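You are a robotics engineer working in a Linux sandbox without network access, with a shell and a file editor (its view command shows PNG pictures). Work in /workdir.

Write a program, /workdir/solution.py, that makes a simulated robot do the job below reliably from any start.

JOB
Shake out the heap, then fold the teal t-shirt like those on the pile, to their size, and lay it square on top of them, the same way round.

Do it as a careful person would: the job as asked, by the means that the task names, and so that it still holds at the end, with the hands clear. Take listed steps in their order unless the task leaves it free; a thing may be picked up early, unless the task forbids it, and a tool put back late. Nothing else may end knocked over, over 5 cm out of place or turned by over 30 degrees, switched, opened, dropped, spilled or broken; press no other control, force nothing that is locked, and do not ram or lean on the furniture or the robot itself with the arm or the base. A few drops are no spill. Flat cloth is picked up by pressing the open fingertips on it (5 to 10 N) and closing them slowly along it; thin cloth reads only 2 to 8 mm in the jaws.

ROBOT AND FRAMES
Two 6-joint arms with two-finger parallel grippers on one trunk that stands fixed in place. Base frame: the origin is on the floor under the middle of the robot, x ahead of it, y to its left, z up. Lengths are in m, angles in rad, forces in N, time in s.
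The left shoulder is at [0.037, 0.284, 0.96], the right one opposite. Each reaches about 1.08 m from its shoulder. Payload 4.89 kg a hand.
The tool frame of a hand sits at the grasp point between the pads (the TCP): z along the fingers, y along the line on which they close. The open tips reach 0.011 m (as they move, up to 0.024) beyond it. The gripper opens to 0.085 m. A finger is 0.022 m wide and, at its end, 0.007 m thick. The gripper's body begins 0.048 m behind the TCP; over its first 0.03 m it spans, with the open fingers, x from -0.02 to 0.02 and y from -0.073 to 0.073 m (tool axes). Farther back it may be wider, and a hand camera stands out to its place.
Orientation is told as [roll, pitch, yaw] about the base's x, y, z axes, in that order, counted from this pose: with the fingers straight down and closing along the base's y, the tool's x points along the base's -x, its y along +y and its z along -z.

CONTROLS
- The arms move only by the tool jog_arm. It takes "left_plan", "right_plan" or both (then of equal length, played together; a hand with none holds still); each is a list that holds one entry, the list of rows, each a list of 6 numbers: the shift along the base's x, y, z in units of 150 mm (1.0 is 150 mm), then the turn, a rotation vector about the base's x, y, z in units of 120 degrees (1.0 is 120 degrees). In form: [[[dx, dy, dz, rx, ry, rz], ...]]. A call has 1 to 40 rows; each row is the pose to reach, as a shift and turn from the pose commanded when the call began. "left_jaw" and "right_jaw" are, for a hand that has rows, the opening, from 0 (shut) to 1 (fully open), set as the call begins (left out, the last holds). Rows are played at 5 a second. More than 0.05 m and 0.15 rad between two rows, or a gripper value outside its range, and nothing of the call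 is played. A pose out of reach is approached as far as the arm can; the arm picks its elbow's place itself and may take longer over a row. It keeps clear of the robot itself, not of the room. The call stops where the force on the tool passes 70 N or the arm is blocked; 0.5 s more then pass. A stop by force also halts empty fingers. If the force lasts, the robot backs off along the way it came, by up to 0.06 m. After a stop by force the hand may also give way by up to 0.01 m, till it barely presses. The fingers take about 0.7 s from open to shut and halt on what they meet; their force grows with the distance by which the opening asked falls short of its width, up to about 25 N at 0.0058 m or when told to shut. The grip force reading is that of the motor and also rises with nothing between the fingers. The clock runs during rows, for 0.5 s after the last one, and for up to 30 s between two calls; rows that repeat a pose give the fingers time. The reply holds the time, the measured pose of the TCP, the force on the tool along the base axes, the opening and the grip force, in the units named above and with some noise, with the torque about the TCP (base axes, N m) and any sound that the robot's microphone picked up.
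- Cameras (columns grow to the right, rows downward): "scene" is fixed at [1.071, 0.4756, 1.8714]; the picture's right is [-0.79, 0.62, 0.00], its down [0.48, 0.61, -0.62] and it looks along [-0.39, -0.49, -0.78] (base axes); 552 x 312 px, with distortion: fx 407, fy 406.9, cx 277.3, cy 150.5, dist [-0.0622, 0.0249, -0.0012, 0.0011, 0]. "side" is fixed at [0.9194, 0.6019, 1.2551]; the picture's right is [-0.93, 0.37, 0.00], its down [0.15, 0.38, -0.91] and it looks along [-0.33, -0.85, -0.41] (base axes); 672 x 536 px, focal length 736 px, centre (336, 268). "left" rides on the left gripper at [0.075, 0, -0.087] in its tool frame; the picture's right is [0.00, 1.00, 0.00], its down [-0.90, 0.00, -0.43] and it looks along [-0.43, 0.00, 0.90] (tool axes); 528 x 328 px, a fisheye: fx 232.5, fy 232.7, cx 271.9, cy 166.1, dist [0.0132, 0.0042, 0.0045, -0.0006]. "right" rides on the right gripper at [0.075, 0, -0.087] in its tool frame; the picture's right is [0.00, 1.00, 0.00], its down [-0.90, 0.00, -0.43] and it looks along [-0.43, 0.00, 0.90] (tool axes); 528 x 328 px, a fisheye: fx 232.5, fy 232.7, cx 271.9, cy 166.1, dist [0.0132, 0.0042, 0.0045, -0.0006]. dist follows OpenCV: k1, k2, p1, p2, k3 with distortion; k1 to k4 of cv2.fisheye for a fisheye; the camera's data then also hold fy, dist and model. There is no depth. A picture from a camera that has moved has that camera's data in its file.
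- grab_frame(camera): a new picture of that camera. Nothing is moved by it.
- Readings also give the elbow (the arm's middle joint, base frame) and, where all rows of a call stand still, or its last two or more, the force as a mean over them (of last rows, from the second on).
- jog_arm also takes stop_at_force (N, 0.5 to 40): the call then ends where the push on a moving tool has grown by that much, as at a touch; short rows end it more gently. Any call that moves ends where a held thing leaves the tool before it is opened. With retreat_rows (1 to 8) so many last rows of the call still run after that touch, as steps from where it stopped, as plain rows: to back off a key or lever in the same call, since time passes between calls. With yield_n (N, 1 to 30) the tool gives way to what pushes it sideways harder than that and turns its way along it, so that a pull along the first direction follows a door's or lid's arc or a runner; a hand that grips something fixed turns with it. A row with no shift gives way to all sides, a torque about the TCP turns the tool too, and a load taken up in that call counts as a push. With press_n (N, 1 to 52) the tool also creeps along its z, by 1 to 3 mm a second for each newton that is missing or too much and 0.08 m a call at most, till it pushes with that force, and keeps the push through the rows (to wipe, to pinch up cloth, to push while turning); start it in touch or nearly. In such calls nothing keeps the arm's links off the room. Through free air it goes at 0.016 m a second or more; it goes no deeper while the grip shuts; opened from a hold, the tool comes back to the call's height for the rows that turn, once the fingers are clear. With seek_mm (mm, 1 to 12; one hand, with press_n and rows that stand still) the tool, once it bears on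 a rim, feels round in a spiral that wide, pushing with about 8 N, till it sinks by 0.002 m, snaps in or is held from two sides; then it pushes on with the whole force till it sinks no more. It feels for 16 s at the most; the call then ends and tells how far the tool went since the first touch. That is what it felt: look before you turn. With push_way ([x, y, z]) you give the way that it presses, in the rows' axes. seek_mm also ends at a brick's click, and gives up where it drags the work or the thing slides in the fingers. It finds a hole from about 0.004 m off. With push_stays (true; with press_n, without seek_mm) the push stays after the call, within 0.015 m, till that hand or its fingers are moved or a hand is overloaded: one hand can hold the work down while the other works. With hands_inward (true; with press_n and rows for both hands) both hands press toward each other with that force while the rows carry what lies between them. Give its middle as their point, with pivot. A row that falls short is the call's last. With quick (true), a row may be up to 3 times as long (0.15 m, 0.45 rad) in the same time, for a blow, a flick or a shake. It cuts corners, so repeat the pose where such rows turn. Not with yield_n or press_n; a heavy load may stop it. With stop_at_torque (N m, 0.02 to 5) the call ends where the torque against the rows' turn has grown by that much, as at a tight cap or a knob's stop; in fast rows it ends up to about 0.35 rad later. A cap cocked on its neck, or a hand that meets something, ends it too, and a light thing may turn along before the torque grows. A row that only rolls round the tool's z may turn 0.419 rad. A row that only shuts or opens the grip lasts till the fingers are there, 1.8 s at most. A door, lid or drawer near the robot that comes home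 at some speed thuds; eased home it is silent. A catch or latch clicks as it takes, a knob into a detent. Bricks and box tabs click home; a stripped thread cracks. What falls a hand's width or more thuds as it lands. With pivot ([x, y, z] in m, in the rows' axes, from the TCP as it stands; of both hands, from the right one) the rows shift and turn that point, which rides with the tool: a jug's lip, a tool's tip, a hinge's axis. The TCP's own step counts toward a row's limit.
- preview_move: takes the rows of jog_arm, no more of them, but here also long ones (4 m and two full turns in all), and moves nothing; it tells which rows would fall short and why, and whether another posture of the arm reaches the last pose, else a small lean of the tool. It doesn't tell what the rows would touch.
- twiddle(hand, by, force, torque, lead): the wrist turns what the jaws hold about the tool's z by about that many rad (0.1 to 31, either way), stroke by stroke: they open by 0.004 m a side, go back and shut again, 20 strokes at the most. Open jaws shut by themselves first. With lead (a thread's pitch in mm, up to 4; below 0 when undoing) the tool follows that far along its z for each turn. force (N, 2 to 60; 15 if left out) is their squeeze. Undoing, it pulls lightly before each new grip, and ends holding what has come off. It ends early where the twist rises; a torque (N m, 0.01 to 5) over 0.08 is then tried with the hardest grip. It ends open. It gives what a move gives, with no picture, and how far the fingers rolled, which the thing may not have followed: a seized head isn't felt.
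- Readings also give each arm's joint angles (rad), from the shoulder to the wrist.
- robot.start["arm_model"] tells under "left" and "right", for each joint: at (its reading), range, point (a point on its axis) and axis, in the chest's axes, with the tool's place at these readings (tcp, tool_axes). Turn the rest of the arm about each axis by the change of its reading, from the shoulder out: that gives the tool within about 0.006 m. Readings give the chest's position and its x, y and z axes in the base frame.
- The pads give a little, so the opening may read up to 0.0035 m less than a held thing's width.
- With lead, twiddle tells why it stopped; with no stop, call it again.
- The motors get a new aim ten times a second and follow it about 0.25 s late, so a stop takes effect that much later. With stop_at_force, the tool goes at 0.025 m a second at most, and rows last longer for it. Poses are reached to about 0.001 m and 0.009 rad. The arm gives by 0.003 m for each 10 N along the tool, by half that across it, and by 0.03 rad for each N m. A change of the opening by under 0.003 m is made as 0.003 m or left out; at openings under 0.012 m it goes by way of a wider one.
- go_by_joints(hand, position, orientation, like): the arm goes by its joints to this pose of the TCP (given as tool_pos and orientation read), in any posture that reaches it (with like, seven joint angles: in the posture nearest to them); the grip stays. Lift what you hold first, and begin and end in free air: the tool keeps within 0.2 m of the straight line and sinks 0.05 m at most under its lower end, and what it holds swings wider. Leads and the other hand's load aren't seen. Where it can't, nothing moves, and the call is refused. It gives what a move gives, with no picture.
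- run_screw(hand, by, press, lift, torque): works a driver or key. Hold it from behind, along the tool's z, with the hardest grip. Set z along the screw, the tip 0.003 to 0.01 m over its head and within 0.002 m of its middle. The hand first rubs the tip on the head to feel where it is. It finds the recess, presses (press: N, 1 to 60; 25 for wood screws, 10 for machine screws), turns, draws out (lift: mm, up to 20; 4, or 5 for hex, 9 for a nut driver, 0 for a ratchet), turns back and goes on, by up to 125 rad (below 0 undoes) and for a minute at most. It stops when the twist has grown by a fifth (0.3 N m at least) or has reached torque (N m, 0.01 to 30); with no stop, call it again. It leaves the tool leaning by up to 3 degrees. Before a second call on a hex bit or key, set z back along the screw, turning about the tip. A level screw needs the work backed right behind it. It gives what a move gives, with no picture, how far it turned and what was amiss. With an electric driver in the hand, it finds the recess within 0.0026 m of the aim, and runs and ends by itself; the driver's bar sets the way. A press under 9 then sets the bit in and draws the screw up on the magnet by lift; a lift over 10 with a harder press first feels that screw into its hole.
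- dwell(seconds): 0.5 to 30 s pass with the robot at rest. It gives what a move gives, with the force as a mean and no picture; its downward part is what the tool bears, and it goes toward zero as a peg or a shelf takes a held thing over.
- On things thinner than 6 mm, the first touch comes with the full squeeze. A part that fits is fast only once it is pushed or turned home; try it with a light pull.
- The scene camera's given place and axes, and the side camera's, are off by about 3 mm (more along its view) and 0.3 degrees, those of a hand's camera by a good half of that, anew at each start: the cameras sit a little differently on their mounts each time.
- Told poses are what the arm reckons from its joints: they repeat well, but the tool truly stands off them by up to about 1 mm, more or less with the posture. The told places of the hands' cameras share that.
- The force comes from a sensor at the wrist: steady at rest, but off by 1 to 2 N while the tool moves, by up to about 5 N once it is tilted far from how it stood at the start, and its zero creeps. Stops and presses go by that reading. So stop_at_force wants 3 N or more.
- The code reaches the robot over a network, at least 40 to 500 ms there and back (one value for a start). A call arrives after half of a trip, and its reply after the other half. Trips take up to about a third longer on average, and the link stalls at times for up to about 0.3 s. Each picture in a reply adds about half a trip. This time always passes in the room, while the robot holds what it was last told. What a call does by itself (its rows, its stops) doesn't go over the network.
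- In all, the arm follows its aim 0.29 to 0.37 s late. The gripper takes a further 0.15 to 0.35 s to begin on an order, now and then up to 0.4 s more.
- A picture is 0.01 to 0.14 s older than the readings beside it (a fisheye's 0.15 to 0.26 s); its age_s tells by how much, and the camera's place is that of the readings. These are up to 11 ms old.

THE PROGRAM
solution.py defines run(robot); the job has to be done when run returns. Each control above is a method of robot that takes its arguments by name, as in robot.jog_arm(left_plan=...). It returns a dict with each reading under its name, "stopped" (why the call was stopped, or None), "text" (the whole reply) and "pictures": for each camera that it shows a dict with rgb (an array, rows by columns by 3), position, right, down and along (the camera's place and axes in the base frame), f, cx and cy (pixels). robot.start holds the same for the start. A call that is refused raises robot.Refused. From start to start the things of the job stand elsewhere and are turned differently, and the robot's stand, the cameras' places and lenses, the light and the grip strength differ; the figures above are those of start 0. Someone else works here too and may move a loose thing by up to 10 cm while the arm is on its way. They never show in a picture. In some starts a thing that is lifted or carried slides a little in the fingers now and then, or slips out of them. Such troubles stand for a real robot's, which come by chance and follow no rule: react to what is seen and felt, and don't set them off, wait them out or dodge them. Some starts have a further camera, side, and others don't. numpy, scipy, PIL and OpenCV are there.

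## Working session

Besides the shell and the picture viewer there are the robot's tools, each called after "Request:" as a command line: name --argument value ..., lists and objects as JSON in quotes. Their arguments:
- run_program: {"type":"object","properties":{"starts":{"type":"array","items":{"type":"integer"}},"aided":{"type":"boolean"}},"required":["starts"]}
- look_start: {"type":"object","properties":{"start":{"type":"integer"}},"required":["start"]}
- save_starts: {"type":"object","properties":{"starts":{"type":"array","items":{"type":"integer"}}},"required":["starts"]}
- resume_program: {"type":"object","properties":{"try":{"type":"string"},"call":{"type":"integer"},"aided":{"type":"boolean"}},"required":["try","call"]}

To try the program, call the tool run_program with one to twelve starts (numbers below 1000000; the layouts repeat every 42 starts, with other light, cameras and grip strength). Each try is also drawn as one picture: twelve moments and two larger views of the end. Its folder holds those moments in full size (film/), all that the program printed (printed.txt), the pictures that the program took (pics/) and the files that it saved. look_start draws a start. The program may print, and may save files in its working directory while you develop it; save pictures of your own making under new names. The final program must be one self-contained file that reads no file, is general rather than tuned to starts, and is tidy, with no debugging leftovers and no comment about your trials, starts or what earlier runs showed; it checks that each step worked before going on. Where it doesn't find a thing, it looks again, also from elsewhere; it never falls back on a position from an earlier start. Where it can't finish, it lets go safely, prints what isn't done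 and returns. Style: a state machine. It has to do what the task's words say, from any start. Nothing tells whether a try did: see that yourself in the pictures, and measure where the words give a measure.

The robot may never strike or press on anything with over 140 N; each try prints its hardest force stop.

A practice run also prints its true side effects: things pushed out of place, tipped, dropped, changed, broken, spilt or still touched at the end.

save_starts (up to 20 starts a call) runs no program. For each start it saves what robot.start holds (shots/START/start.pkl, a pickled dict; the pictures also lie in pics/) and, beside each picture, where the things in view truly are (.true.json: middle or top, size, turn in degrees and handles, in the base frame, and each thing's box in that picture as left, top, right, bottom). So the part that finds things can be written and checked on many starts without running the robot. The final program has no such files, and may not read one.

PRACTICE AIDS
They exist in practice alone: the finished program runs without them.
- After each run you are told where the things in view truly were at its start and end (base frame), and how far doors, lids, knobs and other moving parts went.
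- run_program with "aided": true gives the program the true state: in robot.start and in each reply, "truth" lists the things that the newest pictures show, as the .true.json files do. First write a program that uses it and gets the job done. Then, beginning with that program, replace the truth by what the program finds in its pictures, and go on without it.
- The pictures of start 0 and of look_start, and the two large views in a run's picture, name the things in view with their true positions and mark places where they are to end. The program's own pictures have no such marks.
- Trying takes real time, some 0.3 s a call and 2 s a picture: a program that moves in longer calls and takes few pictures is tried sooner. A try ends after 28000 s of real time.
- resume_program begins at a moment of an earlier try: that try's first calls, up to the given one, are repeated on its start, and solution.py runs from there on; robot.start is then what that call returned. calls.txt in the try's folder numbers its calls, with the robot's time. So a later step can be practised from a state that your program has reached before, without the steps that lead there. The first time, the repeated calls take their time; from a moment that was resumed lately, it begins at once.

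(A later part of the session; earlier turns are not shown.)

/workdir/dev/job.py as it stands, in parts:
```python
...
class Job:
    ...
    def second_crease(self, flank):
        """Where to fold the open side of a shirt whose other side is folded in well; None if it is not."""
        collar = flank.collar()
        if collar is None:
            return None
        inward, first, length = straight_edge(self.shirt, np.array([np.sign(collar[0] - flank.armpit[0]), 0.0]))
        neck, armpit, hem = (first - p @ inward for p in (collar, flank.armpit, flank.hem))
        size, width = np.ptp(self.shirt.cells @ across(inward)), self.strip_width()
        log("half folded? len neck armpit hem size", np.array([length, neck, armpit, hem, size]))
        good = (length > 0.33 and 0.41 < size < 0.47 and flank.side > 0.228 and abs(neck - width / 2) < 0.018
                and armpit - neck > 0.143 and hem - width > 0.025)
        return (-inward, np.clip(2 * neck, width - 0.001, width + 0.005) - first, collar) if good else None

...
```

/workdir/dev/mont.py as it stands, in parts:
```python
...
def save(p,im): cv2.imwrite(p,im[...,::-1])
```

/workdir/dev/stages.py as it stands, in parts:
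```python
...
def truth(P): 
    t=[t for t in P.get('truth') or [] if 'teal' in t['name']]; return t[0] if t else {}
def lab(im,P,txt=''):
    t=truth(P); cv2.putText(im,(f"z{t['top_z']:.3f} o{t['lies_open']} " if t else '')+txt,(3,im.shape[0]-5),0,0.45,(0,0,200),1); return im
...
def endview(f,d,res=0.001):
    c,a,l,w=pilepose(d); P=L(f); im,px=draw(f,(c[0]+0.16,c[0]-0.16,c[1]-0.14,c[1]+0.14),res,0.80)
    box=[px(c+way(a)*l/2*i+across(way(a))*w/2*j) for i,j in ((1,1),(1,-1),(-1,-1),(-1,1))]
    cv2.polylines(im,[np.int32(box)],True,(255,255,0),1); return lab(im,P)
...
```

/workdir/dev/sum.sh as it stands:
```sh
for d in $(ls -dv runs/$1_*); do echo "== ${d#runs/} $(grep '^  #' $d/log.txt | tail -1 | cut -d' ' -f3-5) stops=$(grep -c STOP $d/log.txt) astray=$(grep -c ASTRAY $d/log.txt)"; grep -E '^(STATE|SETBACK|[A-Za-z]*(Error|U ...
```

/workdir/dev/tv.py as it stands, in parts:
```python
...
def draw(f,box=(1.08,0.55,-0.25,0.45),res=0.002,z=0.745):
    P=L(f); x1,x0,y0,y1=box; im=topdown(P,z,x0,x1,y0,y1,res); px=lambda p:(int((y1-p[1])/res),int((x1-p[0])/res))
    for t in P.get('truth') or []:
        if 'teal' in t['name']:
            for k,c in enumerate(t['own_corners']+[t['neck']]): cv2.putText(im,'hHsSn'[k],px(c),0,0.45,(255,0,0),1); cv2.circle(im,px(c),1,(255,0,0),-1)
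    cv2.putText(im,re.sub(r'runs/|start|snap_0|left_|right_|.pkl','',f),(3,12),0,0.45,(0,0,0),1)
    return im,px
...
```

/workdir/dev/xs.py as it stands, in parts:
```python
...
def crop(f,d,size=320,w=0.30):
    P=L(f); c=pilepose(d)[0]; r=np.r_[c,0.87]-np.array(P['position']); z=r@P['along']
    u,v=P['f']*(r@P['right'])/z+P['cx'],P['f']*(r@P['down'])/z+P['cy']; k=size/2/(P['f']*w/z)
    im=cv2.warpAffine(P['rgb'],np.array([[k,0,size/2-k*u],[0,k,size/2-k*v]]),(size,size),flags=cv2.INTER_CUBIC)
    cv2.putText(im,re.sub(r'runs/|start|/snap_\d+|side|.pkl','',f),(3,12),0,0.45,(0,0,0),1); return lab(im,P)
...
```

```bash
cd /workdir; bash dev/sum.sh 012 | cut -c1-420; for d in $(ls -dv runs/012_*); do echo "${d#runs/012_start} $(grep -E '^(hem grip|fold grip)' $d/log.txt | tr '\n' ' ') $(grep '^packet' $d/log.txt | cut -c1-30)"; grep '^placed' $d/log.txt; done; tail -12 runs/012_start25/log.txt | cut -c1-200
```

```text
== 012_start13 #153 t=385.7 real=2361 stops=2 astray=5
survey 0;SO 43;SP 70;SO 99;SP 123;HS 153;HS 184;HS 214;fold_side 243;fold_side 265;HALF 284;place 306;verify 342;smooth 346;verify 368;smooth 371;verify 382;
== 012_start16 #236 t=533.3 real=2946 stops=4 astray=6
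survey 0;SO 37;SP 80;HS 106;HS 133;HS 160;SO 186;SP 208;HS 233;fold_side 259;fold_side 279;!the side folds are uneven;PD 295;SO 300;SP 320;HS 350;HS 376;fold_side 403;fold_side 422;HALF 439;place 458;verify 489;smooth 492;verify 511;smooth 514;verify 530;
== 012_start17 #143 t=318.8 real=2180 stops=1 astray=6
survey 0;SO 38;SP 81;SO 106;SP 125;HS 152;HS 178;fold_side 204;fold_side 222;HALF 238;place 256;verify 290;smooth 294;verify 304;smooth 307;verify 316;
== 012_start24 #115 t=235.9 real=1625 stops=1 astray=6
survey 0;SO 37;SP 57;HS 82;fold_side 111;fold_side 129;HALF 145;place 164;verify 195;smooth 199;verify 216;smooth 218;verify 233;
== 012_start25 #205 t=516.7 real=3003 stops=5 astray=5
survey 0;SO 41;SP 85;HS 114;fold_side 143;fold_side 164;HALF 182;place 201;!a hand stopped short;PD 230;SO 243;SP 286;SO 315;SP 337;HS 367;HS 399;fold_side 428;fold_side 449;HALF 467;place 487;TimeoutError: real time;
== 012_start26 #130 t=289.8 real=2011 stops=1 astray=5
survey 0;SO 38;SP 63;SO 89;SP 110;HS 137;fold_side 164;fold_side 184;HALF 200;place 219;verify 253;smooth 257;verify 267;smooth 270;verify 286;
== 012_start27 #128 t=273.5 real=1917 stops=1 astray=4
survey 0;SO 31;SP 75;HS 102;HS 131;fold_side 156;fold_side 176;HALF 191;place 210;verify 240;smooth 243;verify 260;smooth 263;verify 271;
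== 012_start28 #201 t=450.6 real=2765 stops=2 astray=5
survey 0;SO 33;SP 78;SO 104;SP 124;SO 149;SP 169;HS 195;SO 226;SP 246;HS 270;HS 296;fold_side 323;fold_side 341;HALF 357;place 375;verify 405;smooth 409;verify 430;smooth 433;verify 448;
== 012_start30 #135 t=304.5 real=2065 stops=1 astray=4
survey 0;SO 36;SP 61;SO 87;SP 107;HS 134;HS 160;fold_side 187;fold_side 209;HALF 224;place 244;verify 275;smooth 279;verify 290;smooth 292;verify 301;
== 012_start31 #134 t=305.2 real=2069 stops=0 astray=4
survey 0;SO 36;SP 81;HS 106;HS 136;fold_side 165;fold_side 185;HALF 201;place 221;verify 255;smooth 259;verify 282;smooth 285;verify 302;
== 012_start33 #111 t=225.7 real=1587 stops=1 astray=5
survey 0;SO 33;SP 57;HS 83;fold_side 108;fold_side 126;HALF 141;place 162;verify 192;smooth 195;verify 212;smooth 215;verify 223;
== 012_start34 #201 t=442.6 real=2603 stops=3 astray=8
survey 0;SO 37;SP 82;HS 110;HS 137;fold_side 164;fold_side 184;!the side folds are uneven;PD 200;SO 203;SP 225;SO 251;SP 271;HS 300;fold_side 324;fold_side 343;HALF 358;place 376;verify 407;smooth 411;verify 421;smooth 424;verify 439;
13 hem grip 3.6 2.9 fold grip 3.6 0.57  packet 0.214 0.176 0.004 0.941
placed [-0.025  0.019  0.021 -0.007] 0.215 0.165 0.02 0.93 0.012 0.006
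placed [-0.029  0.014  0.022 -0.005] 0.215 0.165 0.019 0.916 0.052 0.005
placed [-0.025  0.014  0.021 -0.005] 0.217 0.163 0.019 0.934 0.044 0.005
16 hem grip 4.0 3.2 fold grip 4.9 0.42  packet 0.214 0.176 0.002 0.96 
placed [-0.013 -0.     0.025  0.003] 0.228 0.165 0.012 0.929 0.096 0.005
placed [-0.011  0.     0.022  0.01 ] 0.225 0.167 0.011 0.944 0.147 0.005
placed [ 0.    -0.002  0.016  0.009] 0.228 0.17 0.007 0.959 0.159 0.005
17 hem grip 3.5 2.9 fold grip 7.2 0.54  packet 0.214 0.187 0.002 0.962
placed [-0.003  0.01   0.01  -0.015] 0.229 0.171 0.005 0.912 -0.093 0.005
placed [-0.001  0.002  0.003 -0.012] 0.222 0.174 0.004 0.932 -0.039 0.005
placed [ 0.004  0.003  0.001 -0.014] 0.227 0.174 0.002 0.93 -0.035 0.005
24 hem grip 4.0 6.5 fold grip 8.7 0.0  packet 0.207 0.171 0.002 0.963
placed [ 0.003  0.004  0.006 -0.014] 0.224 0.164 0.004 0.945 0.075 0.005
placed [ 0.005  0.006  0.007 -0.008] 0.226 0.169 0.003 0.963 0.1 0.005
placed [ 0.011  0.006 -0.001 -0.009] 0.226 0.17 0.001 0.969 0.08 0.005
25 hem grip 2.9 3.6 fold grip 3.6 0.72 hem grip 4.0 2.9 fold grip 4.7 0.66  packet 0.217 0.174 0.004 0.963
packet 0.212 0.176 0.001 0.963
26 hem grip 3.1 4.4 fold grip 7.3 0.51  packet 0.219 0.174 0.003 0.949
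placed [ 0.002  0.012  0.023 -0.02 ] 0.242 0.168 0.006 0.879 0.038 0.005
placed [-0.     0.012  0.018 -0.02 ] 0.234 0.171 0.003 0.888 0.048 0.005
placed [ 0.011  0.011  0.005 -0.02 ] 0.235 0.174 0.002 0.915 0.032 0.005
27 hem grip 3.5 3.5 fold grip 5.9 0.0  packet 0.217 0.173 0.003 0.964
placed [-0.009 -0.006  0.019 -0.008] 0.23 0.17 0.003 0.938 0.03 0.005
placed [-0.01  -0.001  0.015 -0.011] 0.226 0.172 0.003 0.955 0.001 0.005
placed [-0.    -0.001  0.014 -0.014] 0.232 0.171 0.002 0.941 -0.01 0.005
28 hem grip 3.6 4.3 fold grip 6.5 0.09  packet 0.216 0.183 0.003 0.961
placed [-0.006  0.006 -0.002 -0.003] 0.218 0.183 0.004 0.947 -0.07 0.005
placed [-0.002  0.007  0.005 -0.003] 0.226 0.185 0.004 0.95 -0.06 0.005
placed [ 0.009  0.01   0.004 -0.004] 0.234 0.184 0.007 0.95 -0.075 0.005
30 hem grip 2.8 2.4 fold grip 3.6 0.51  packet 0.216 0.186 0.002 0.937
placed [-0.022  0.018  0.031  0.005] 0.226 0.162 0.029 0.962 0.022 0.004
placed [-0.026  0.011  0.024  0.008] 0.217 0.168 0.024 0.948 0.047 0.005
placed [-0.02   0.009  0.024  0.007] 0.224 0.165 0.022 0.946 0.051 0.005
31 hem grip 5.1 2.9 fold grip 7.7 0.0  packet 0.211 0.18 0.002 0.956 
placed [ 0.01   0.001 -0.014 -0.002] 0.216 0.174 0.008 0.946 -0.016 0.004
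placed [ 0.011  0.001 -0.01  -0.002] 0.222 0.176 0.006 0.955 0.029 0.004
placed [ 0.023 -0.001 -0.022 -0.003] 0.222 0.178 0.006 0.961 -0.016 0.005
33 hem grip 3.2 2.3 fold grip 6.8 0.12  packet 0.216 0.168 0.007 0.963
placed [ 0.017  0.009 -0.    -0.003] 0.234 0.178 0.006 0.937 -0.112 0.005
placed [ 0.015 -0.003  0.     0.005] 0.234 0.182 0.004 0.913 -0.008 0.004
placed [ 0.017 -0.003  0.002  0.005] 0.236 0.181 0.003 0.913 -0.008 0.004
34 hem grip 2.7 2.0 fold grip 4.7 0.0  packet 0.211 0.175 0.003 0.956
placed [-0.017  0.021  0.017 -0.009] 0.219 0.188 0.007 0.896 0.157 0.004
placed [-0.018  0.02   0.027  0.006] 0.226 0.194 0.004 0.885 0.14 0.005
placed [-0.007  0.019  0.019  0.005] 0.229 0.198 0.003 0.891 0.121 0.005
  File "solution.py", line 205, in move
    return self.play({h: r + r[-1:] * hold for h, r in rows.items()}, jaw, **options)
           ~~~~~~~~~^^^^^^^^^^^^^^^^^^^^^^^^^^^^^^^^^^^^^^^^^^^^^^^^^^^^^^^^^^^^^^^^^
  File "solution.py", line 161, in play
    self.trace(rows, args, astray)
    ~~~~~~~~~~^^^^^^^^^^^^^^^^^^^^
  File "solution.py", line 221, in _trace
    if time.time()-_T0>_LIMIT: raise TimeoutError('real time')
                               ^^^^^^^^^^^^^^^^^^^^^^^^^^^^^^^
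TimeoutError: real time

done 3003.28
```

```bash
cd /workdir; cat > dev/ends.py <<'E'
exec(open('dev/xs.py').read().split("rows=[]")[0])
def line(d):
    fs=sorted(glob.glob(d+'/snap_*')); g=lambda p:[f for f in fs if p in f]; ims=[]
    for f in g('left_fold_in')[-1:]:
        t=truth(L(f)); y=t['centre'][1] if t else 0.1; ims.append(lab(draw(f,(0.90,0.58,y-0.14,y+0.14),0.001,0.76)[0],L(f)))
    for f in g('side_laid')[-1:]: ims.append(crop(f,d,320,0.2))
    for f in g('right_verify')[-3:]: ims.append(endview(f,d))
    for f in g('side_end')[-1:]: ims.append(crop(f,d,320,0.17))
    return np.hstack([cv2.copyMakeBorder(i[:320],0,max(0,320-i.shape[0]),0,2,0) for i in ims]) if ims else None
rows=[r for i in sys.argv[2].split(',') if (r:=line(f'runs/{sys.argv[1]}_start{i}')) is not None]
W=max(r.shape[1] for r in rows); save(sys.argv[3],np.vstack([cv2.copyMakeBorder(r,0,0,0,W-r.shape[1],0) for r in rows]))
E
python3 dev/ends.py 012 24,25,27,28,30,31 view/t.png; python3 dev/ends.py 012 13,16,17,26,33,34 view/u.png
```

```text
(no output)
```

View /workdir/view/t.png

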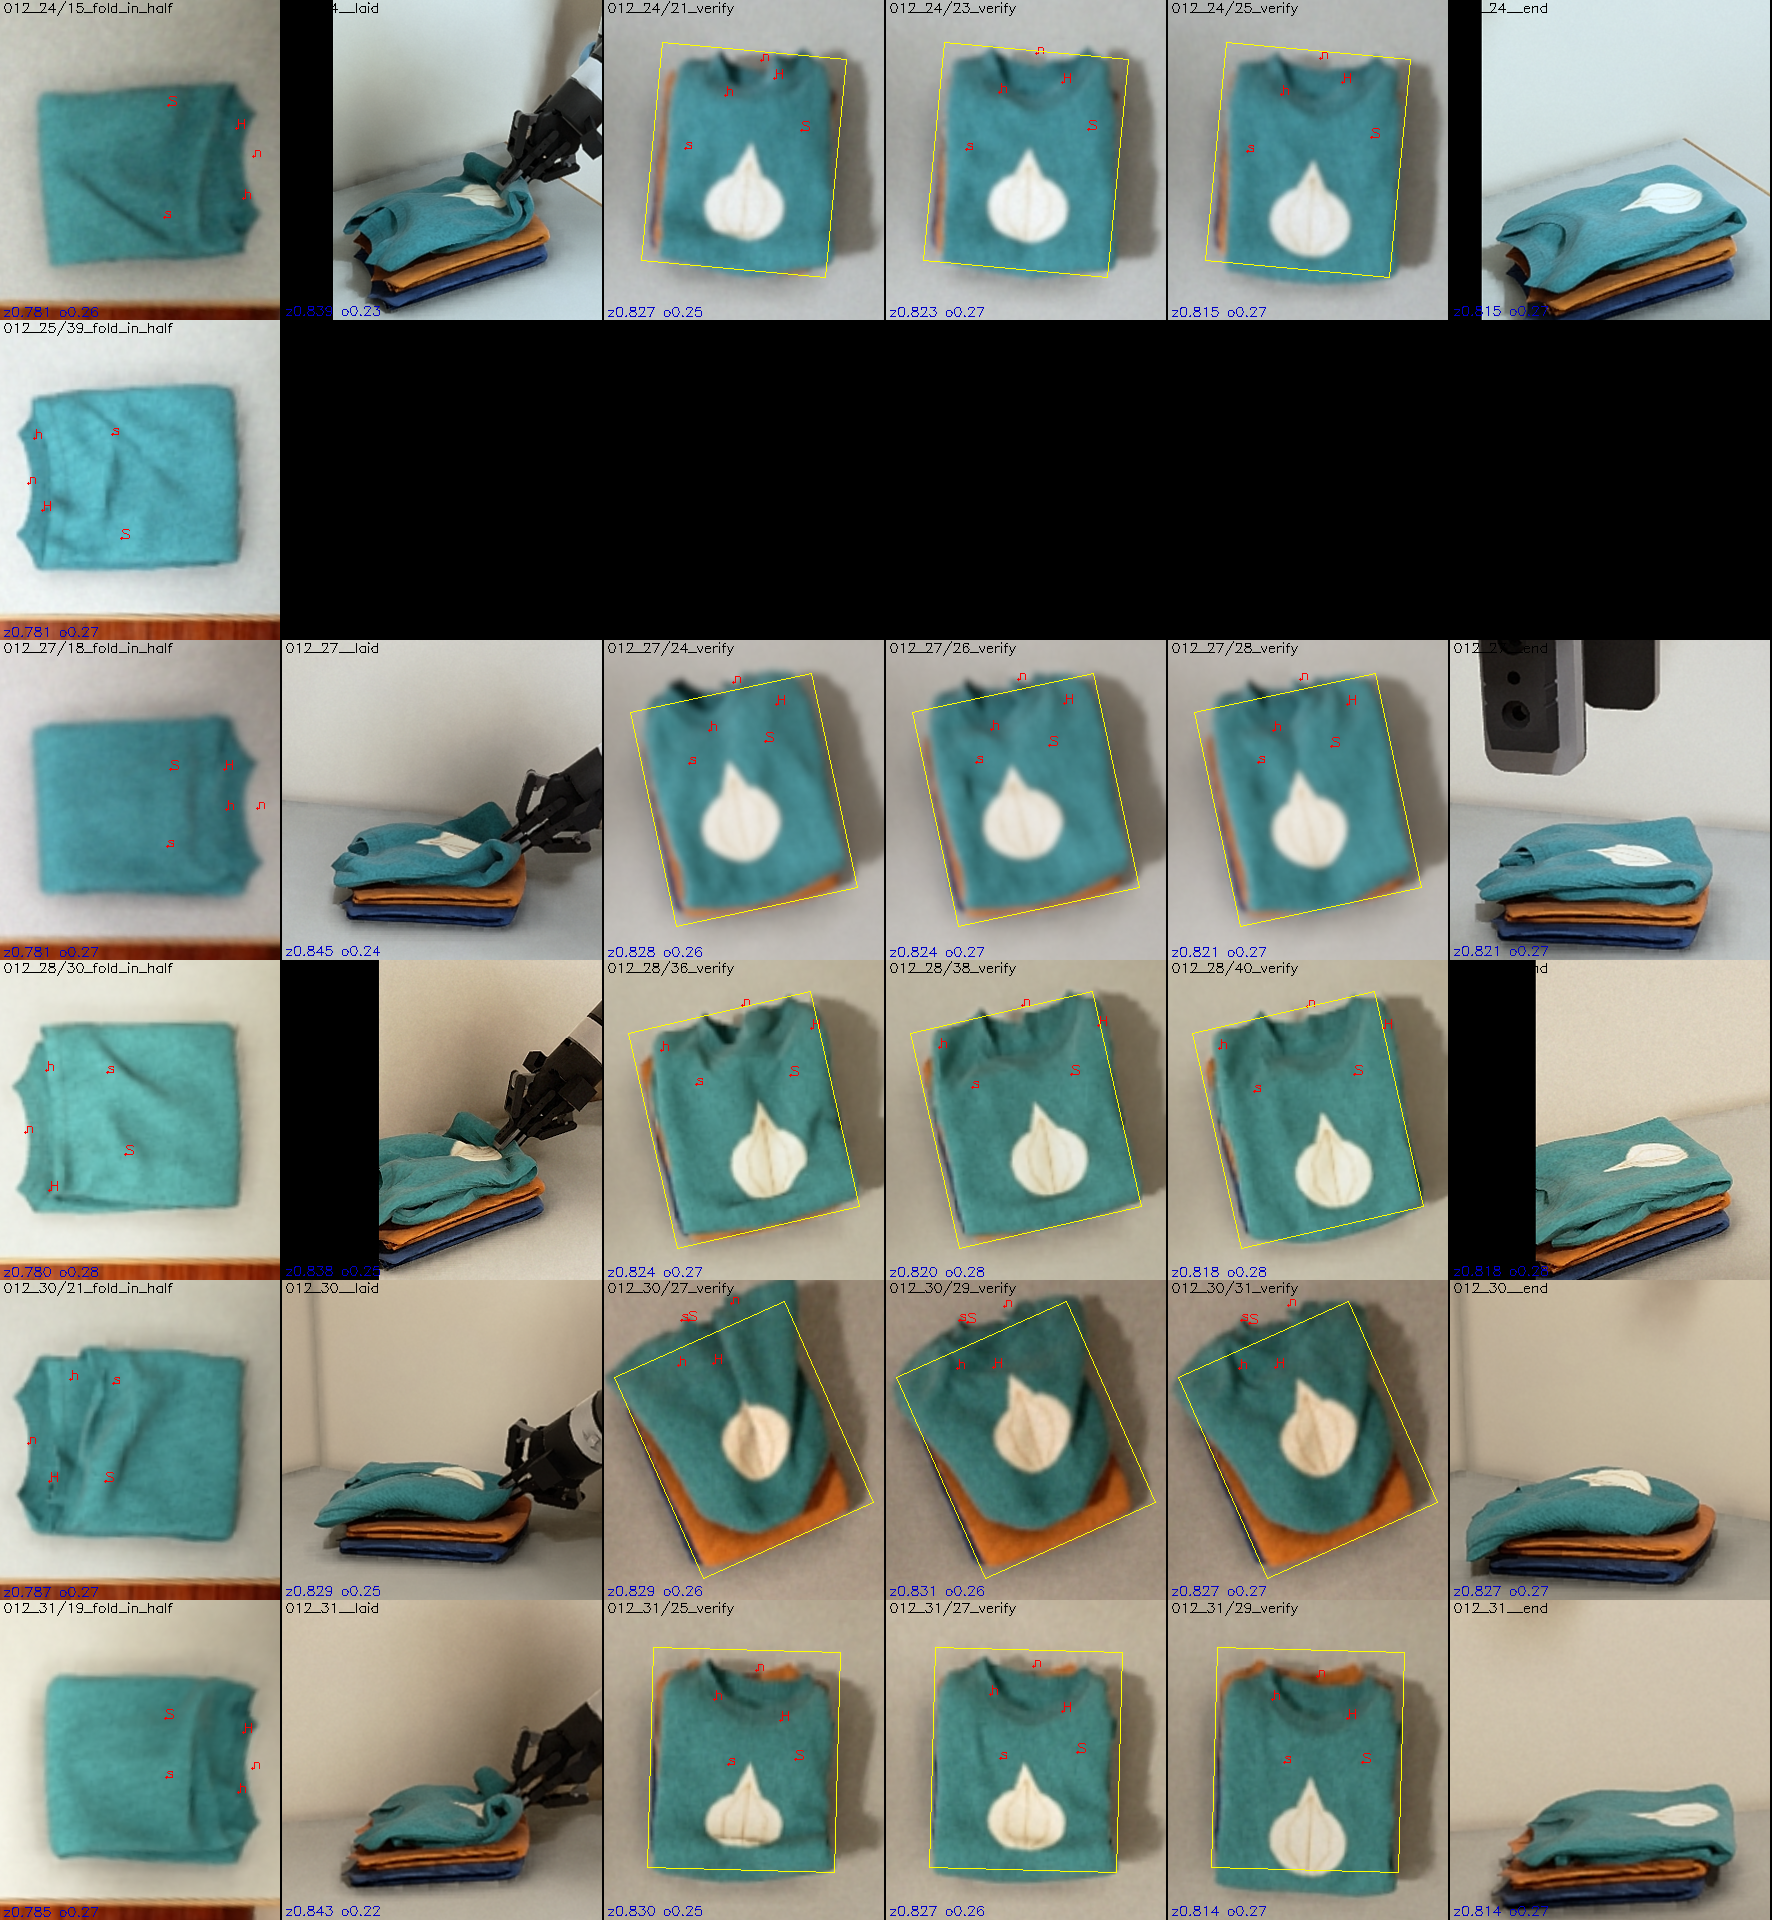

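View /workdir/view/u.png

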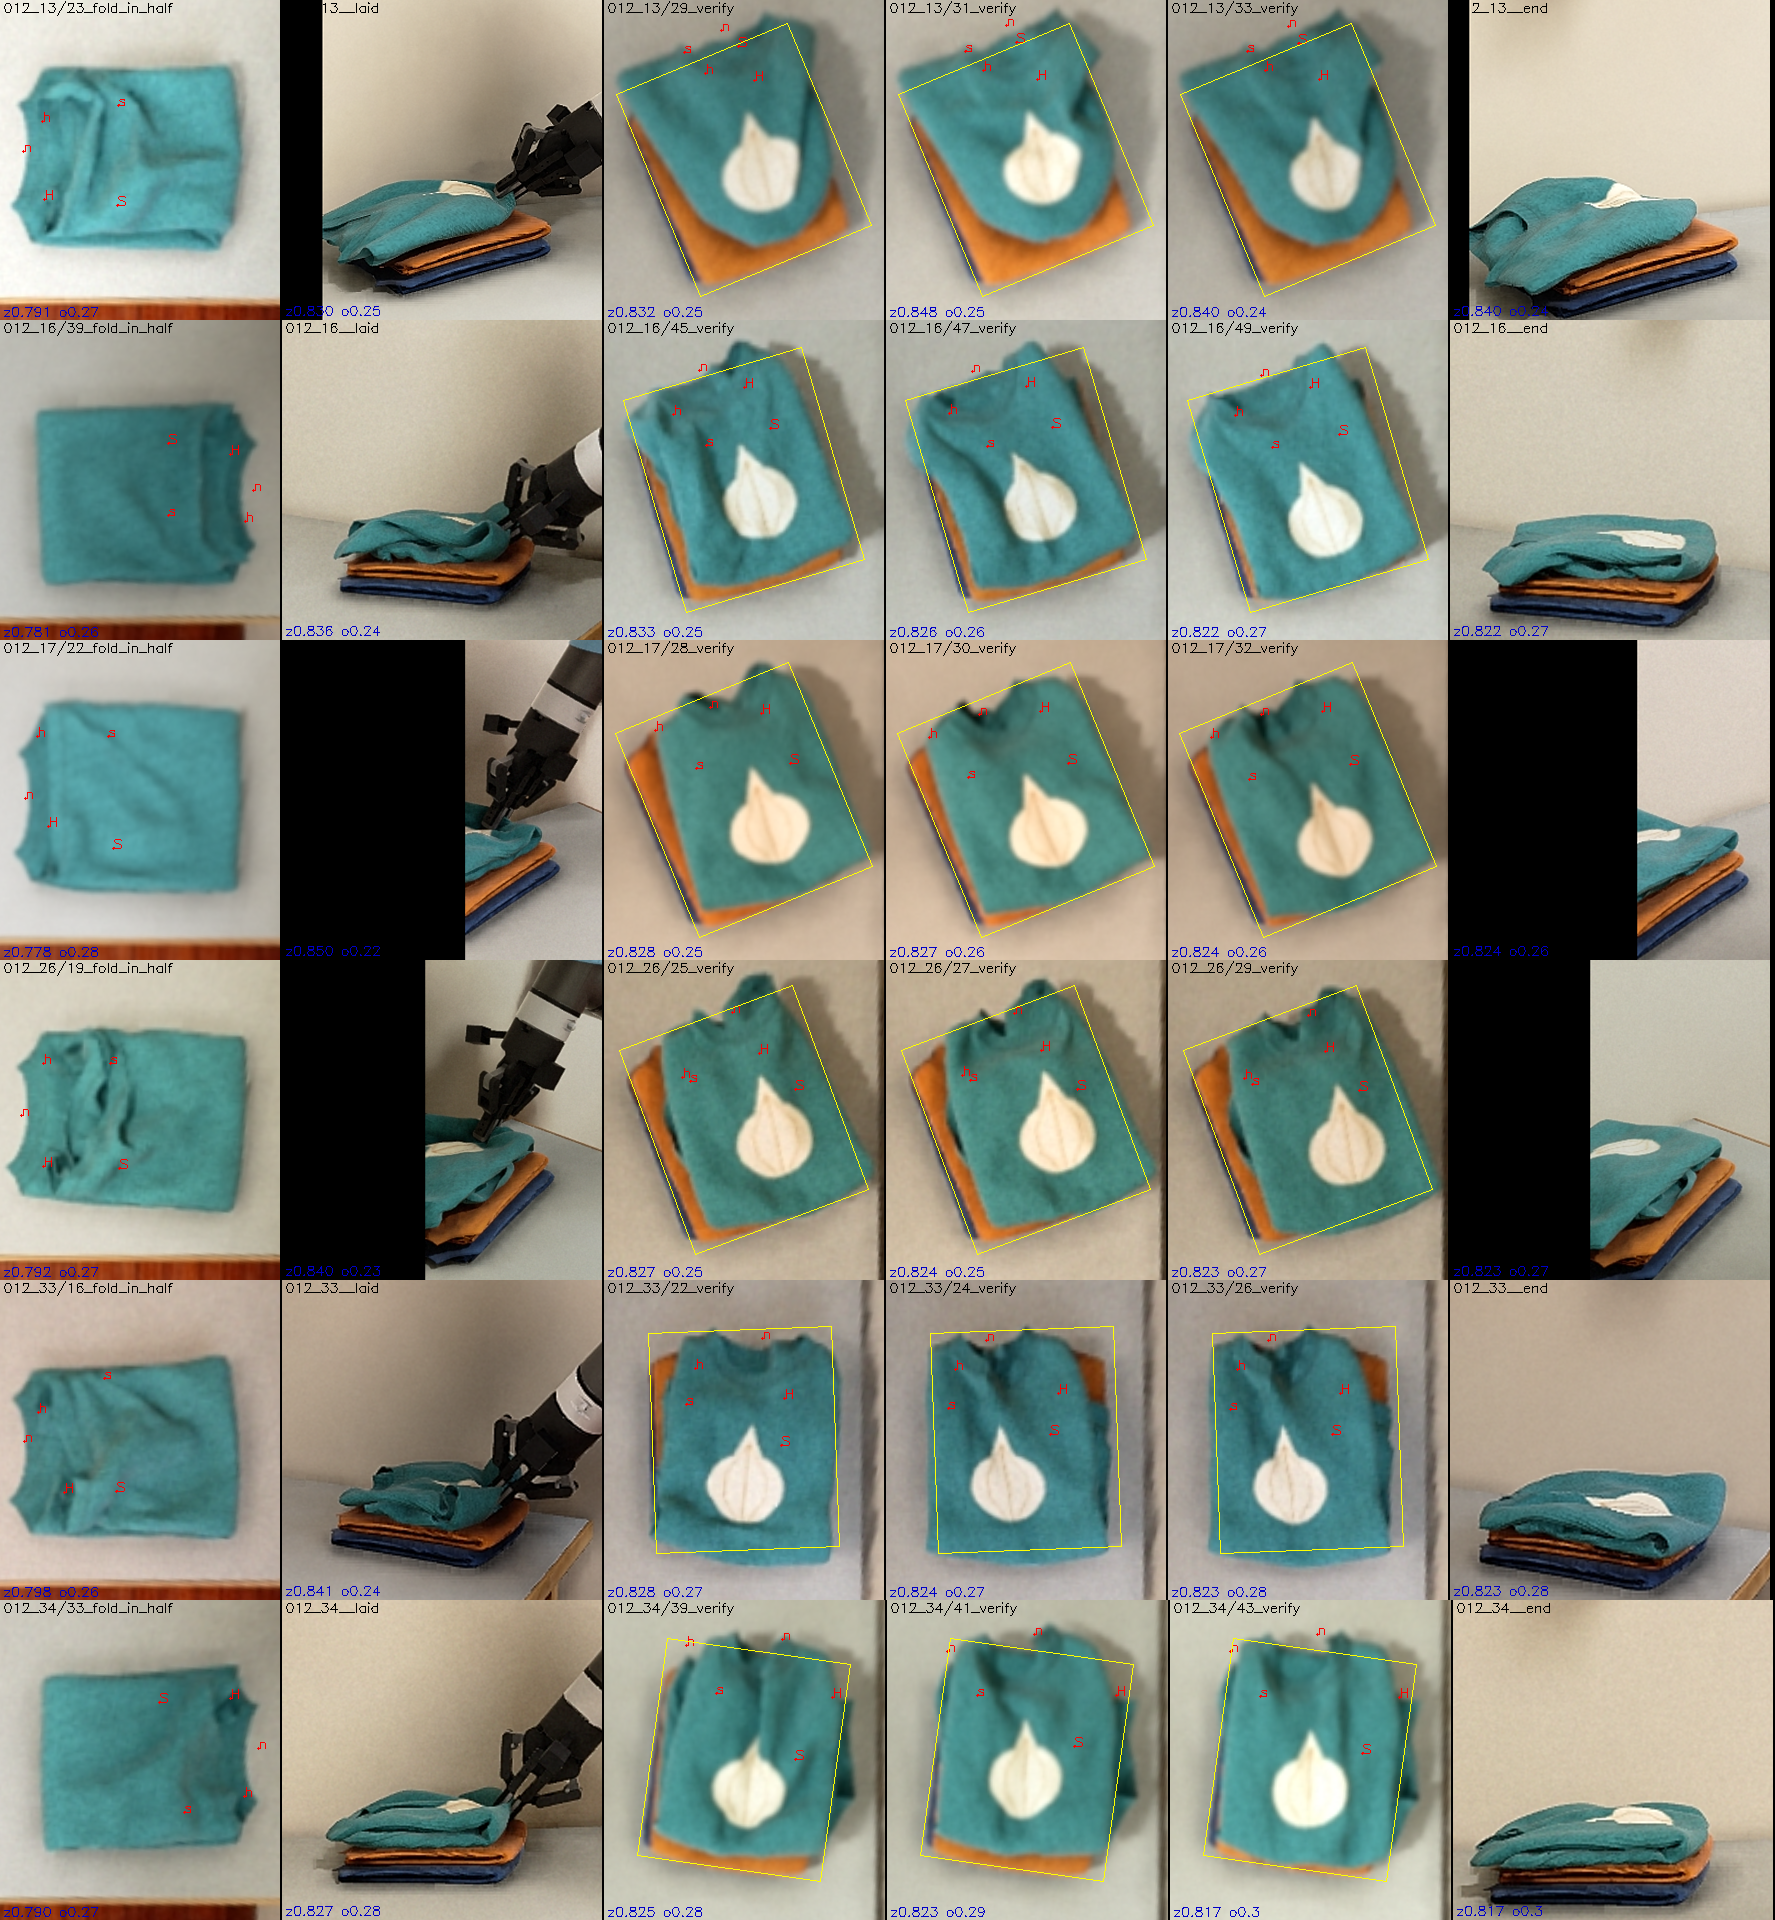

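```bash
cd /workdir; for d in $(ls -dv runs/009_* runs/012_*); do echo "${d#runs/} $(head -1 $d/log.txt | grep -oE "'(pw|deep|tip|preroll)': [A-Za-z0-9.]+" | cut -d' ' -f2| tr '\n' ' ') $(awk '/STATE place/{f=1} f&&/press_n/{print; n++} n==2{exit}' $d/log.txt | sed -E 's/.*t=([0-9.]+).*r:\[ *[-0-9.]+ +[-0-9.]+ +([0-9.]+) *\] (w=[0-9.]+) F=\[([^]]*)\].*/t\1 z\2 \3 F(\4)/' | tr '\n' ' ')"; done; awk '/STATE place/{f=1} f{print} /SETBACK/{if(f)exit}' runs/012_start25/log.txt | grep -v snap | cut -c1-260; grep -B3 'SETBACK the side' runs/012_start16/log.txt runs/012_start34/log.txt | grep strip | cut -c1-200
```

```text
009_start12 0.015 0.075  t190.2 z0.741 w=75.1 F(0.8, 1.0, -0.7) t195.9 z0.747 w=7.8 F(-0.9, 2.0, 7.1) 
009_start13 0.022 0.085  t196.9 z0.741 w=85.2 F(-1.1, 0.9, 1.3) t201.0 z0.749 w=7.6 F(-1.4, 0.2, 8.5) 
009_start14 0.014 0.06  t278.5 z0.742 w=59.9 F(0.5, 0.0, 1.6) t280.9 z0.745 w=5.1 F(0.3, 1.5, 6.3) 
009_start15 0.015 0.075  t195.5 z0.741 w=75.6 F(-0.1, 0.2, 0.8) t198.8 z0.748 w=6.7 F(0.5, -1.3, 7.2) 
009_start16 0.022 0.085  t315.1 z0.742 w=85.1 F(-0.8, 0.2, 1.6) t319.2 z0.751 w=6.8 F(1.1, 1.0, 6.6) 
009_start17 0.014 0.06  t282.5 z0.743 w=61.2 F(1.5, 1.3, 7.3) t288.3 z0.749 w=7.2 F(-0.5, 1.0, 8.0) 
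009_start18 0.015 0.075  t250.1 z0.744 w=74.9 F(-0.6, -0.9, 1.3) t253.5 z0.746 w=6.1 F(-0.7, 0.4, 5.6) 
009_start19 0.022 0.085  t311.8 z0.745 w=85.1 F(0.0, -0.3, 0.9) t318.0 z0.746 w=6.4 F(0.1, 1.1, 6.1) 
009_start20 0.014 0.06  t220.6 z0.743 w=61.2 F(-0.5, -1.0, 4.9) t222.6 z0.748 w=6.9 F(1.9, 1.6, 8.0) 
009_start21 0.015 0.075  t213.7 z0.745 w=75.3 F(0.5, -0.3, 1.2) t215.6 z0.745 w=3.5 F(-0.7, -0.7, 6.6) 
009_start22 0.022 0.085  t244.8 z0.74 w=85.3 F(-0.2, 0.0, 0.9) t249.3 z0.747 w=8.4 F(0.1, 1.3, 6.0) 
009_start23 0.014 0.06  t231.6 z0.742 w=60.3 F(-0.9, -0.8, 3.8) t234.3 z0.746 w=6.9 F(-0.8, 0.8, 5.2) 
012_start13 0.014 0.065 0.0 0.0  t318.6 z0.747 w=64.8 F(-0.4, 0.0, 1.5) t321.6 z0.746 w=3.6 F(-1.2, 0.4, 5.2) 
012_start16 0.014 0.065 0.0 0.5  t468.9 z0.745 w=65.2 F(0.4, 0.7, 1.5) t471.5 z0.745 w=4.9 F(-0.6, 0.3, 6.4) 
012_start17 0.014 0.065 0.0 0.0  t266.6 z0.741 w=65.3 F(0.6, -0.8, 2.9) t272.4 z0.747 w=7.2 F(1.1, 0.8, 5.0) 
012_start24 0.014 0.065 0.15 1.0  t174.0 z0.74 w=65.1 F(0.4, -0.5, 2.6) t179.7 z0.747 w=8.7 F(1.8, 1.0, 6.5) 
012_start25 0.014 0.065 0.0 1.0  t213.3 z0.744 w=65.2 F(1.9, -0.9, 4.5) t215.5 z0.747 w=3.6 F(-0.3, -0.1, 7.1) 
012_start26 0.014 0.065 0.0 0.5  t229.1 z0.743 w=64.7 F(0.9, -0.2, 0.1) t235.0 z0.746 w=7.3 F(1.3, 0.9, 5.7) 
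012_start27 0.014 0.065 0.0 1.0  t219.4 z0.744 w=65.5 F(-0.2, -0.2, 1.3) t221.7 z0.746 w=5.9 F(-0.1, 0.0, 5.6) 
012_start28 0.014 0.055 0.0 1.0  t385.4 z0.742 w=55.6 F(0.6, 0.5, 3.8) t388.0 z0.744 w=6.5 F(0.9, 0.3, 6.4) 
012_start30 0.008 0.075 0.15 1.0  t254.8 z0.747 w=75.6 F(1.6, 0.6, 0.6) t257.2 z0.747 w=3.6 F(2.4, 0.8, 5.4) 
012_start31 0.024 0.06 0.0 1.0  t232.7 z0.745 w=60.5 F(-0.2, 0.1, 2.9) t236.4 z0.748 w=7.7 F(-1.1, -0.5, 6.2) 
012_start33 0.014 0.065 0.0 0.0  t171.3 z0.742 w=65.3 F(0.5, -0.4, 2.1) t174.0 z0.746 w=6.8 F(0.2, 0.7, 6.0) 
012_start34 0.014 0.065 0.0 0.5  t386.5 z0.742 w=64.7 F(-0.1, -0.1, 1.6) t389.3 z0.745 w=4.7 F(-0.2, 0.3, 6.1) 
STATE place 201.8
  #85 t=204.8 real=1298 n=5 l:[0.62  0.35  1.117] w=60.1 F=[-0.3, 0.2, -0.9]  
  #86 t=207.3 real=1301 n=7 right_jaw r:[ 0.873 -0.33   1.198] w=59.8 F=[0.4, 0.4, 0.7]  
  #88 t=211.6 real=1315 n=14 right_jaw r:[0.74  0.018 0.751] w=64.8 F=[0.8, -1.0, -0.6]  
  #89 t=213.3 real=1334 n=4 press_n r:[0.736 0.018 0.744] w=65.2 F=[1.9, -0.9, 4.5]  
  #90 t=215.5 real=1363 n=1 press_n right_jaw r:[0.736 0.019 0.747] w=3.6 F=[-0.3, -0.1, 7.1]  
fold grip 3.6 0.72
  #91 t=221.7 real=1447 n=26 r:[ 1.108 -0.275  1.028] w=3.2 F=[1.0, 1.1, 1.3]  
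  #92 t=224.7 real=1476 n=9 left_jaw l:[0.62  0.005 1.197] w=60.1 F=[-0.5, 0.7, 0.3]  
watch (array([-0.002, -0.001]), np.float64(0.21222424554086755), np.float64(0.18841431384961133), -0.06108652381980151)
  #95 t=230.2 real=1531 n=18 r:[ 0.916 -0.392  0.806] w=3.2 F=[1.2, 1.0, 1.0]  STOP stopped in row 18 (right hand): the arm was blocked (forearm on something outside); the co
SETBACK a hand stopped short
runs/012_start16/log.txt-strip 0.427 0.162 0.008 0.994 [0.156 0.158 0.162 0.16  0.16  0.16  0.164 0.166 0.168]
runs/012_start34/log.txt-strip 0.424 0.165 0.012 0.996 [0.156 0.162 0.162 0.162 0.162 0.164 0.17  0.174 0.176]
```

```bash
cd /workdir; for d in $(ls -dv runs/012_*); do echo "== ${d#runs/}"; grep -E '^(inspect|flat\?|half folded|STATE (hang|string|fold_side))' $d/log.txt | sed 's/half folded? len neck armpit hem size/HF/;s/STATE //;s/^inspect [0-9.]* /\nI /' | tr '\n' ' ' | sed 's/ I /\n/g' | tr -s ' ' | tail -n +3 | cut -c1-170; echo; done 2>&1 | head -120
```

```text
== 012_start13
0.094 53.92 [1.755 0.193] string_out 99.9 
0.108 2.92 [1.181 0.251 1.558 0.253] hang_by_side 153.4 
0.128 0.0 [0.599 0.259 1.074 0.249] hang_by_side 184.3 
0.142 54.52 [0.736 0.252 1.435 0.255] hang_by_side 214.3 
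0.141 0.0 [0.475 0.25 0.969 0.252] flat? [ 0.418 -0.998 0.285 0.165 0.163 0.24 0.245] fold_side 243.6 
0.107 0.0 [0.316 0.244] HF [0.408 0.09 0.249 0.231 0.426] fold_side 265.5 

== 012_start16
0.093 3.16 [0.76 0.225] hang_by_side 106.1 
0.113 0.0 [1.119 0.213 2.077 0.172] HF [0.075 0.165 0.316 0.295 0.409] hang_by_side 133.0 
0.138 0.0 [0.748 0.22 1.359 0.219] flat? [ 0.393 -0.999 0.301 0.161 0.159 0.247 0.237] hang_by_side 160.2 
0.142 51.04 [0.53 0.246 1.383 0.229] string_out 186.6 
0.114 12.76 [1.247 0.254 1.851 0.255] hang_by_side 233.8 
0.147 0.0 [0.398 0.255 0.433 0.252] flat? [ 0.425 -1. 0.301 0.165 0.165 0.247 0.252] fold_side 259.6 
0.108 0.0 [0.566 0.25 ] HF [0.411 0.084 0.247 0.235 0.432] fold_side 279.3 
0.069 0.0 [] string_out 300.4 
0.104 0.0 [0.905 0.262 2.676 0.302] HF [ 0.288 0.223 0.214 -0.019 0.461] hang_by_side 350.0 
0.139 51.16 [0.381 0.255 0.563 0.247] hang_by_side 376.6 
0.147 0.0 [0.598 0.251 0.865 0.252] flat? [ 0.425 -0.997 0.3 0.164 0.165 0.245 0.249] fold_side 403.6 
0.111 0.0 [0.856 0.249] HF [0.414 0.09 0.256 0.242 0.436] fold_side 422.8 

== 012_start17
0.089 0.0 [1.47 0.196] string_out 106.2 
0.098 0.0 [1.422 0.225] hang_by_side 152.3 
0.122 51.28 [0.453 0.258 2.09 0.252] hang_by_side 178.9 
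0.146 0.0 [0.444 0.254 0.678 0.251] flat? [ 0.424 -0.999 0.301 0.167 0.163 0.248 0.247] fold_side 204.0 
0.108 0.0 [0.582 0.244] HF [0.42 0.09 0.246 0.233 0.436] fold_side 222.6 

== 012_start24
0.103 0.0 [0.887 0.252 2.897 0.235] hang_by_side 82.8 
0.144 0.0 [0.586 0.252 0.729 0.256] flat? [ 0.418 -1. 0.297 0.172 0.161 0.249 0.247] fold_side 111.2 
0.107 0.0 [0.507 0.252] HF [0.414 0.091 0.247 0.233 0.432] fold_side 129.5 

== 012_start25
0.099 8.32 [0.447 0.241] hang_by_side 114.0 
0.142 0.0 [0.395 0.254 0.757 0.247] flat? [ 0.42 -1. 0.296 0.158 0.165 0.24 0.254] fold_side 143.9 
0.105 0.0 [0.43 0.246] HF [0.408 0.085 0.245 0.222 0.438] fold_side 164.5 
0.021 0.0 [] string_out 243.1 
0.095 49.08 [1.173 0.201] string_out 315.0 
0.097 0.0 [1.833 0.209 2.609 0.182] hang_by_side 367.2 
0.121 52.96 [0.631 0.256 1.428 0.252] hang_by_side 399.9 
0.147 0.0 [0.672 0.255 0.68 0.249] flat? [ 0.424 -0.999 0.303 0.162 0.165 0.243 0.25 ] fold_side 428.8 
0.108 0.0 [0.8 0.248] HF [0.42 0.084 0.249 0.228 0.434] fold_side 449.6 

== 012_start26
0.087 0.0 [1.485 0.197] string_out 89.8 
0.101 7.6 [0.439 0.246] hang_by_side 137.8 
0.137 0.0 [0.364 0.258 1.119 0.242] flat? [ 0.418 -0.989 0.275 0.164 0.163 0.246 0.245] fold_side 164.2 
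0.101 0.0 [0.334 0.24 ] HF [0.402 0.079 0.245 0.228 0.424] fold_side 184.0 

== 012_start27
0.114 0.0 [1.414 0.253 1.833 0.255] hang_by_side 102.3 
0.142 51.76 [0.336 0.252 1.269 0.25 ] hang_by_side 131.4 
0.145 0.0 [0.758 0.252 1.081 0.25 ] flat? [ 0.417 -0.995 0.302 0.164 0.17 0.241 0.248] fold_side 156.3 
0.105 0.0 [1.408 0.246] HF [0.411 0.078 0.244 0.228 0.428] fold_side 176.4 

== 012_start28
0.076 0.0 [] string_out 104.9 
0.061 0.0 [] string_out 149.4 
0.095 3.08 [1.035 0.217] hang_by_side 195.8 
0.107 0.0 [2.079 0.193] string_out 226.3 
0.097 0.0 [0.63 0.228] HF [0.219 0.019 0.11 0.32 0.482] hang_by_side 270.2 
0.134 48.0 [0.391 0.249 0.832 0.245] hang_by_side 296.4 
0.143 0.0 [0.62 0.254 0.632 0.248] flat? [ 0.423 -0.997 0.289 0.167 0.16 0.243 0.241] fold_side 323.6 
0.103 0.0 [0.771 0.244] HF [0.42 0.079 0.241 0.224 0.434] fold_side 341.9 

== 012_start30
0.086 0.0 [1.521 0.206] string_out 87.6 
0.099 3.0 [0.692 0.232] hang_by_side 134.5 
0.124 0.0 [0.802 0.223 1.853 0.175] HF [0.171 0.167 0.322 0.302 0.412] hang_by_side 160.4 
0.137 0.0 [0.586 0.241 0.819 0.247] flat? [ 0.41 -0.999 0.303 0.163 0.156 0.245 0.232] fold_side 187.7 
0.107 0.0 [0.42 0.238] HF [0.381 0.091 0.251 0.247 0.429] fold_side 209.0 

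== 012_start31
0.094 0.0 [0.328 0.247] HF [0.393 0.009 0.178 0.265 0.471] hang_by_side 106.7 
0.145 50.12 [0.332 0.248 0.885 0.245] hang_by_side 136.3 
0.144 0.0 [0.673 0.246 1.096 0.251] flat? [ 0.423 -0.998 0.299 0.163 0.165 0.244 0.227] fold_side 165.0 
0.107 0.0 [1.408 0.244] HF [0.411 0.09 0.248 0.229 0.436] fold_side 185.4 

== 012_start33
0.097 51.56 [1.263 0.21 ] hang_by_side 83.0 
0.131 0.0 [0.208 0.253 1.301 0.229] flat? [ 0.41 -0.998 0.274 0.164 0.16 0.247 0.221] fold_side 108.6 
0.103 0.0 [1.274 0.237] HF [0.405 0.089 0.249 0.244 0.424] fold_side 126.9 

== 012_start34
0.097 0.0 [0.533 0.235] HF [0.423 0.017 0.184 0.277 0.474] hang_by_side 110.0 
0.143 50.2 [0.375 0.246 0.7 0.246] hang_by_side 137.7 
0.144 0.0 [0.401 0.252 0.829 0.248] flat? [ 0.419 -0.994 0.288 0.164 0.167 0.245 0.246] fold_side 164.1 
0.106 0.0 [0.875 0.24 ] HF [0.414 0.087 0.25 0.233 0.432] fold_side 184.3 
0.07 0.0 [] string_out 203.8 
0.084 0.0 [] string_out 251.3 
0.081 0.0 [0.845 0.248] HF [ 0.345 -0.001 0.165 0.229 0.466] hang_by_side 300.1 
0.139 0.0 [0.41 0.242 0.468 0.257] flat? [ 0.416 -0.995 0.271 0.161 0.171 0.241 0.248] fold_side 324.3 
0.106 0.0 [0.619 0.255] HF [0.405 0.086 0.252 0.219 0.43 ] fold_side 343.1 
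```

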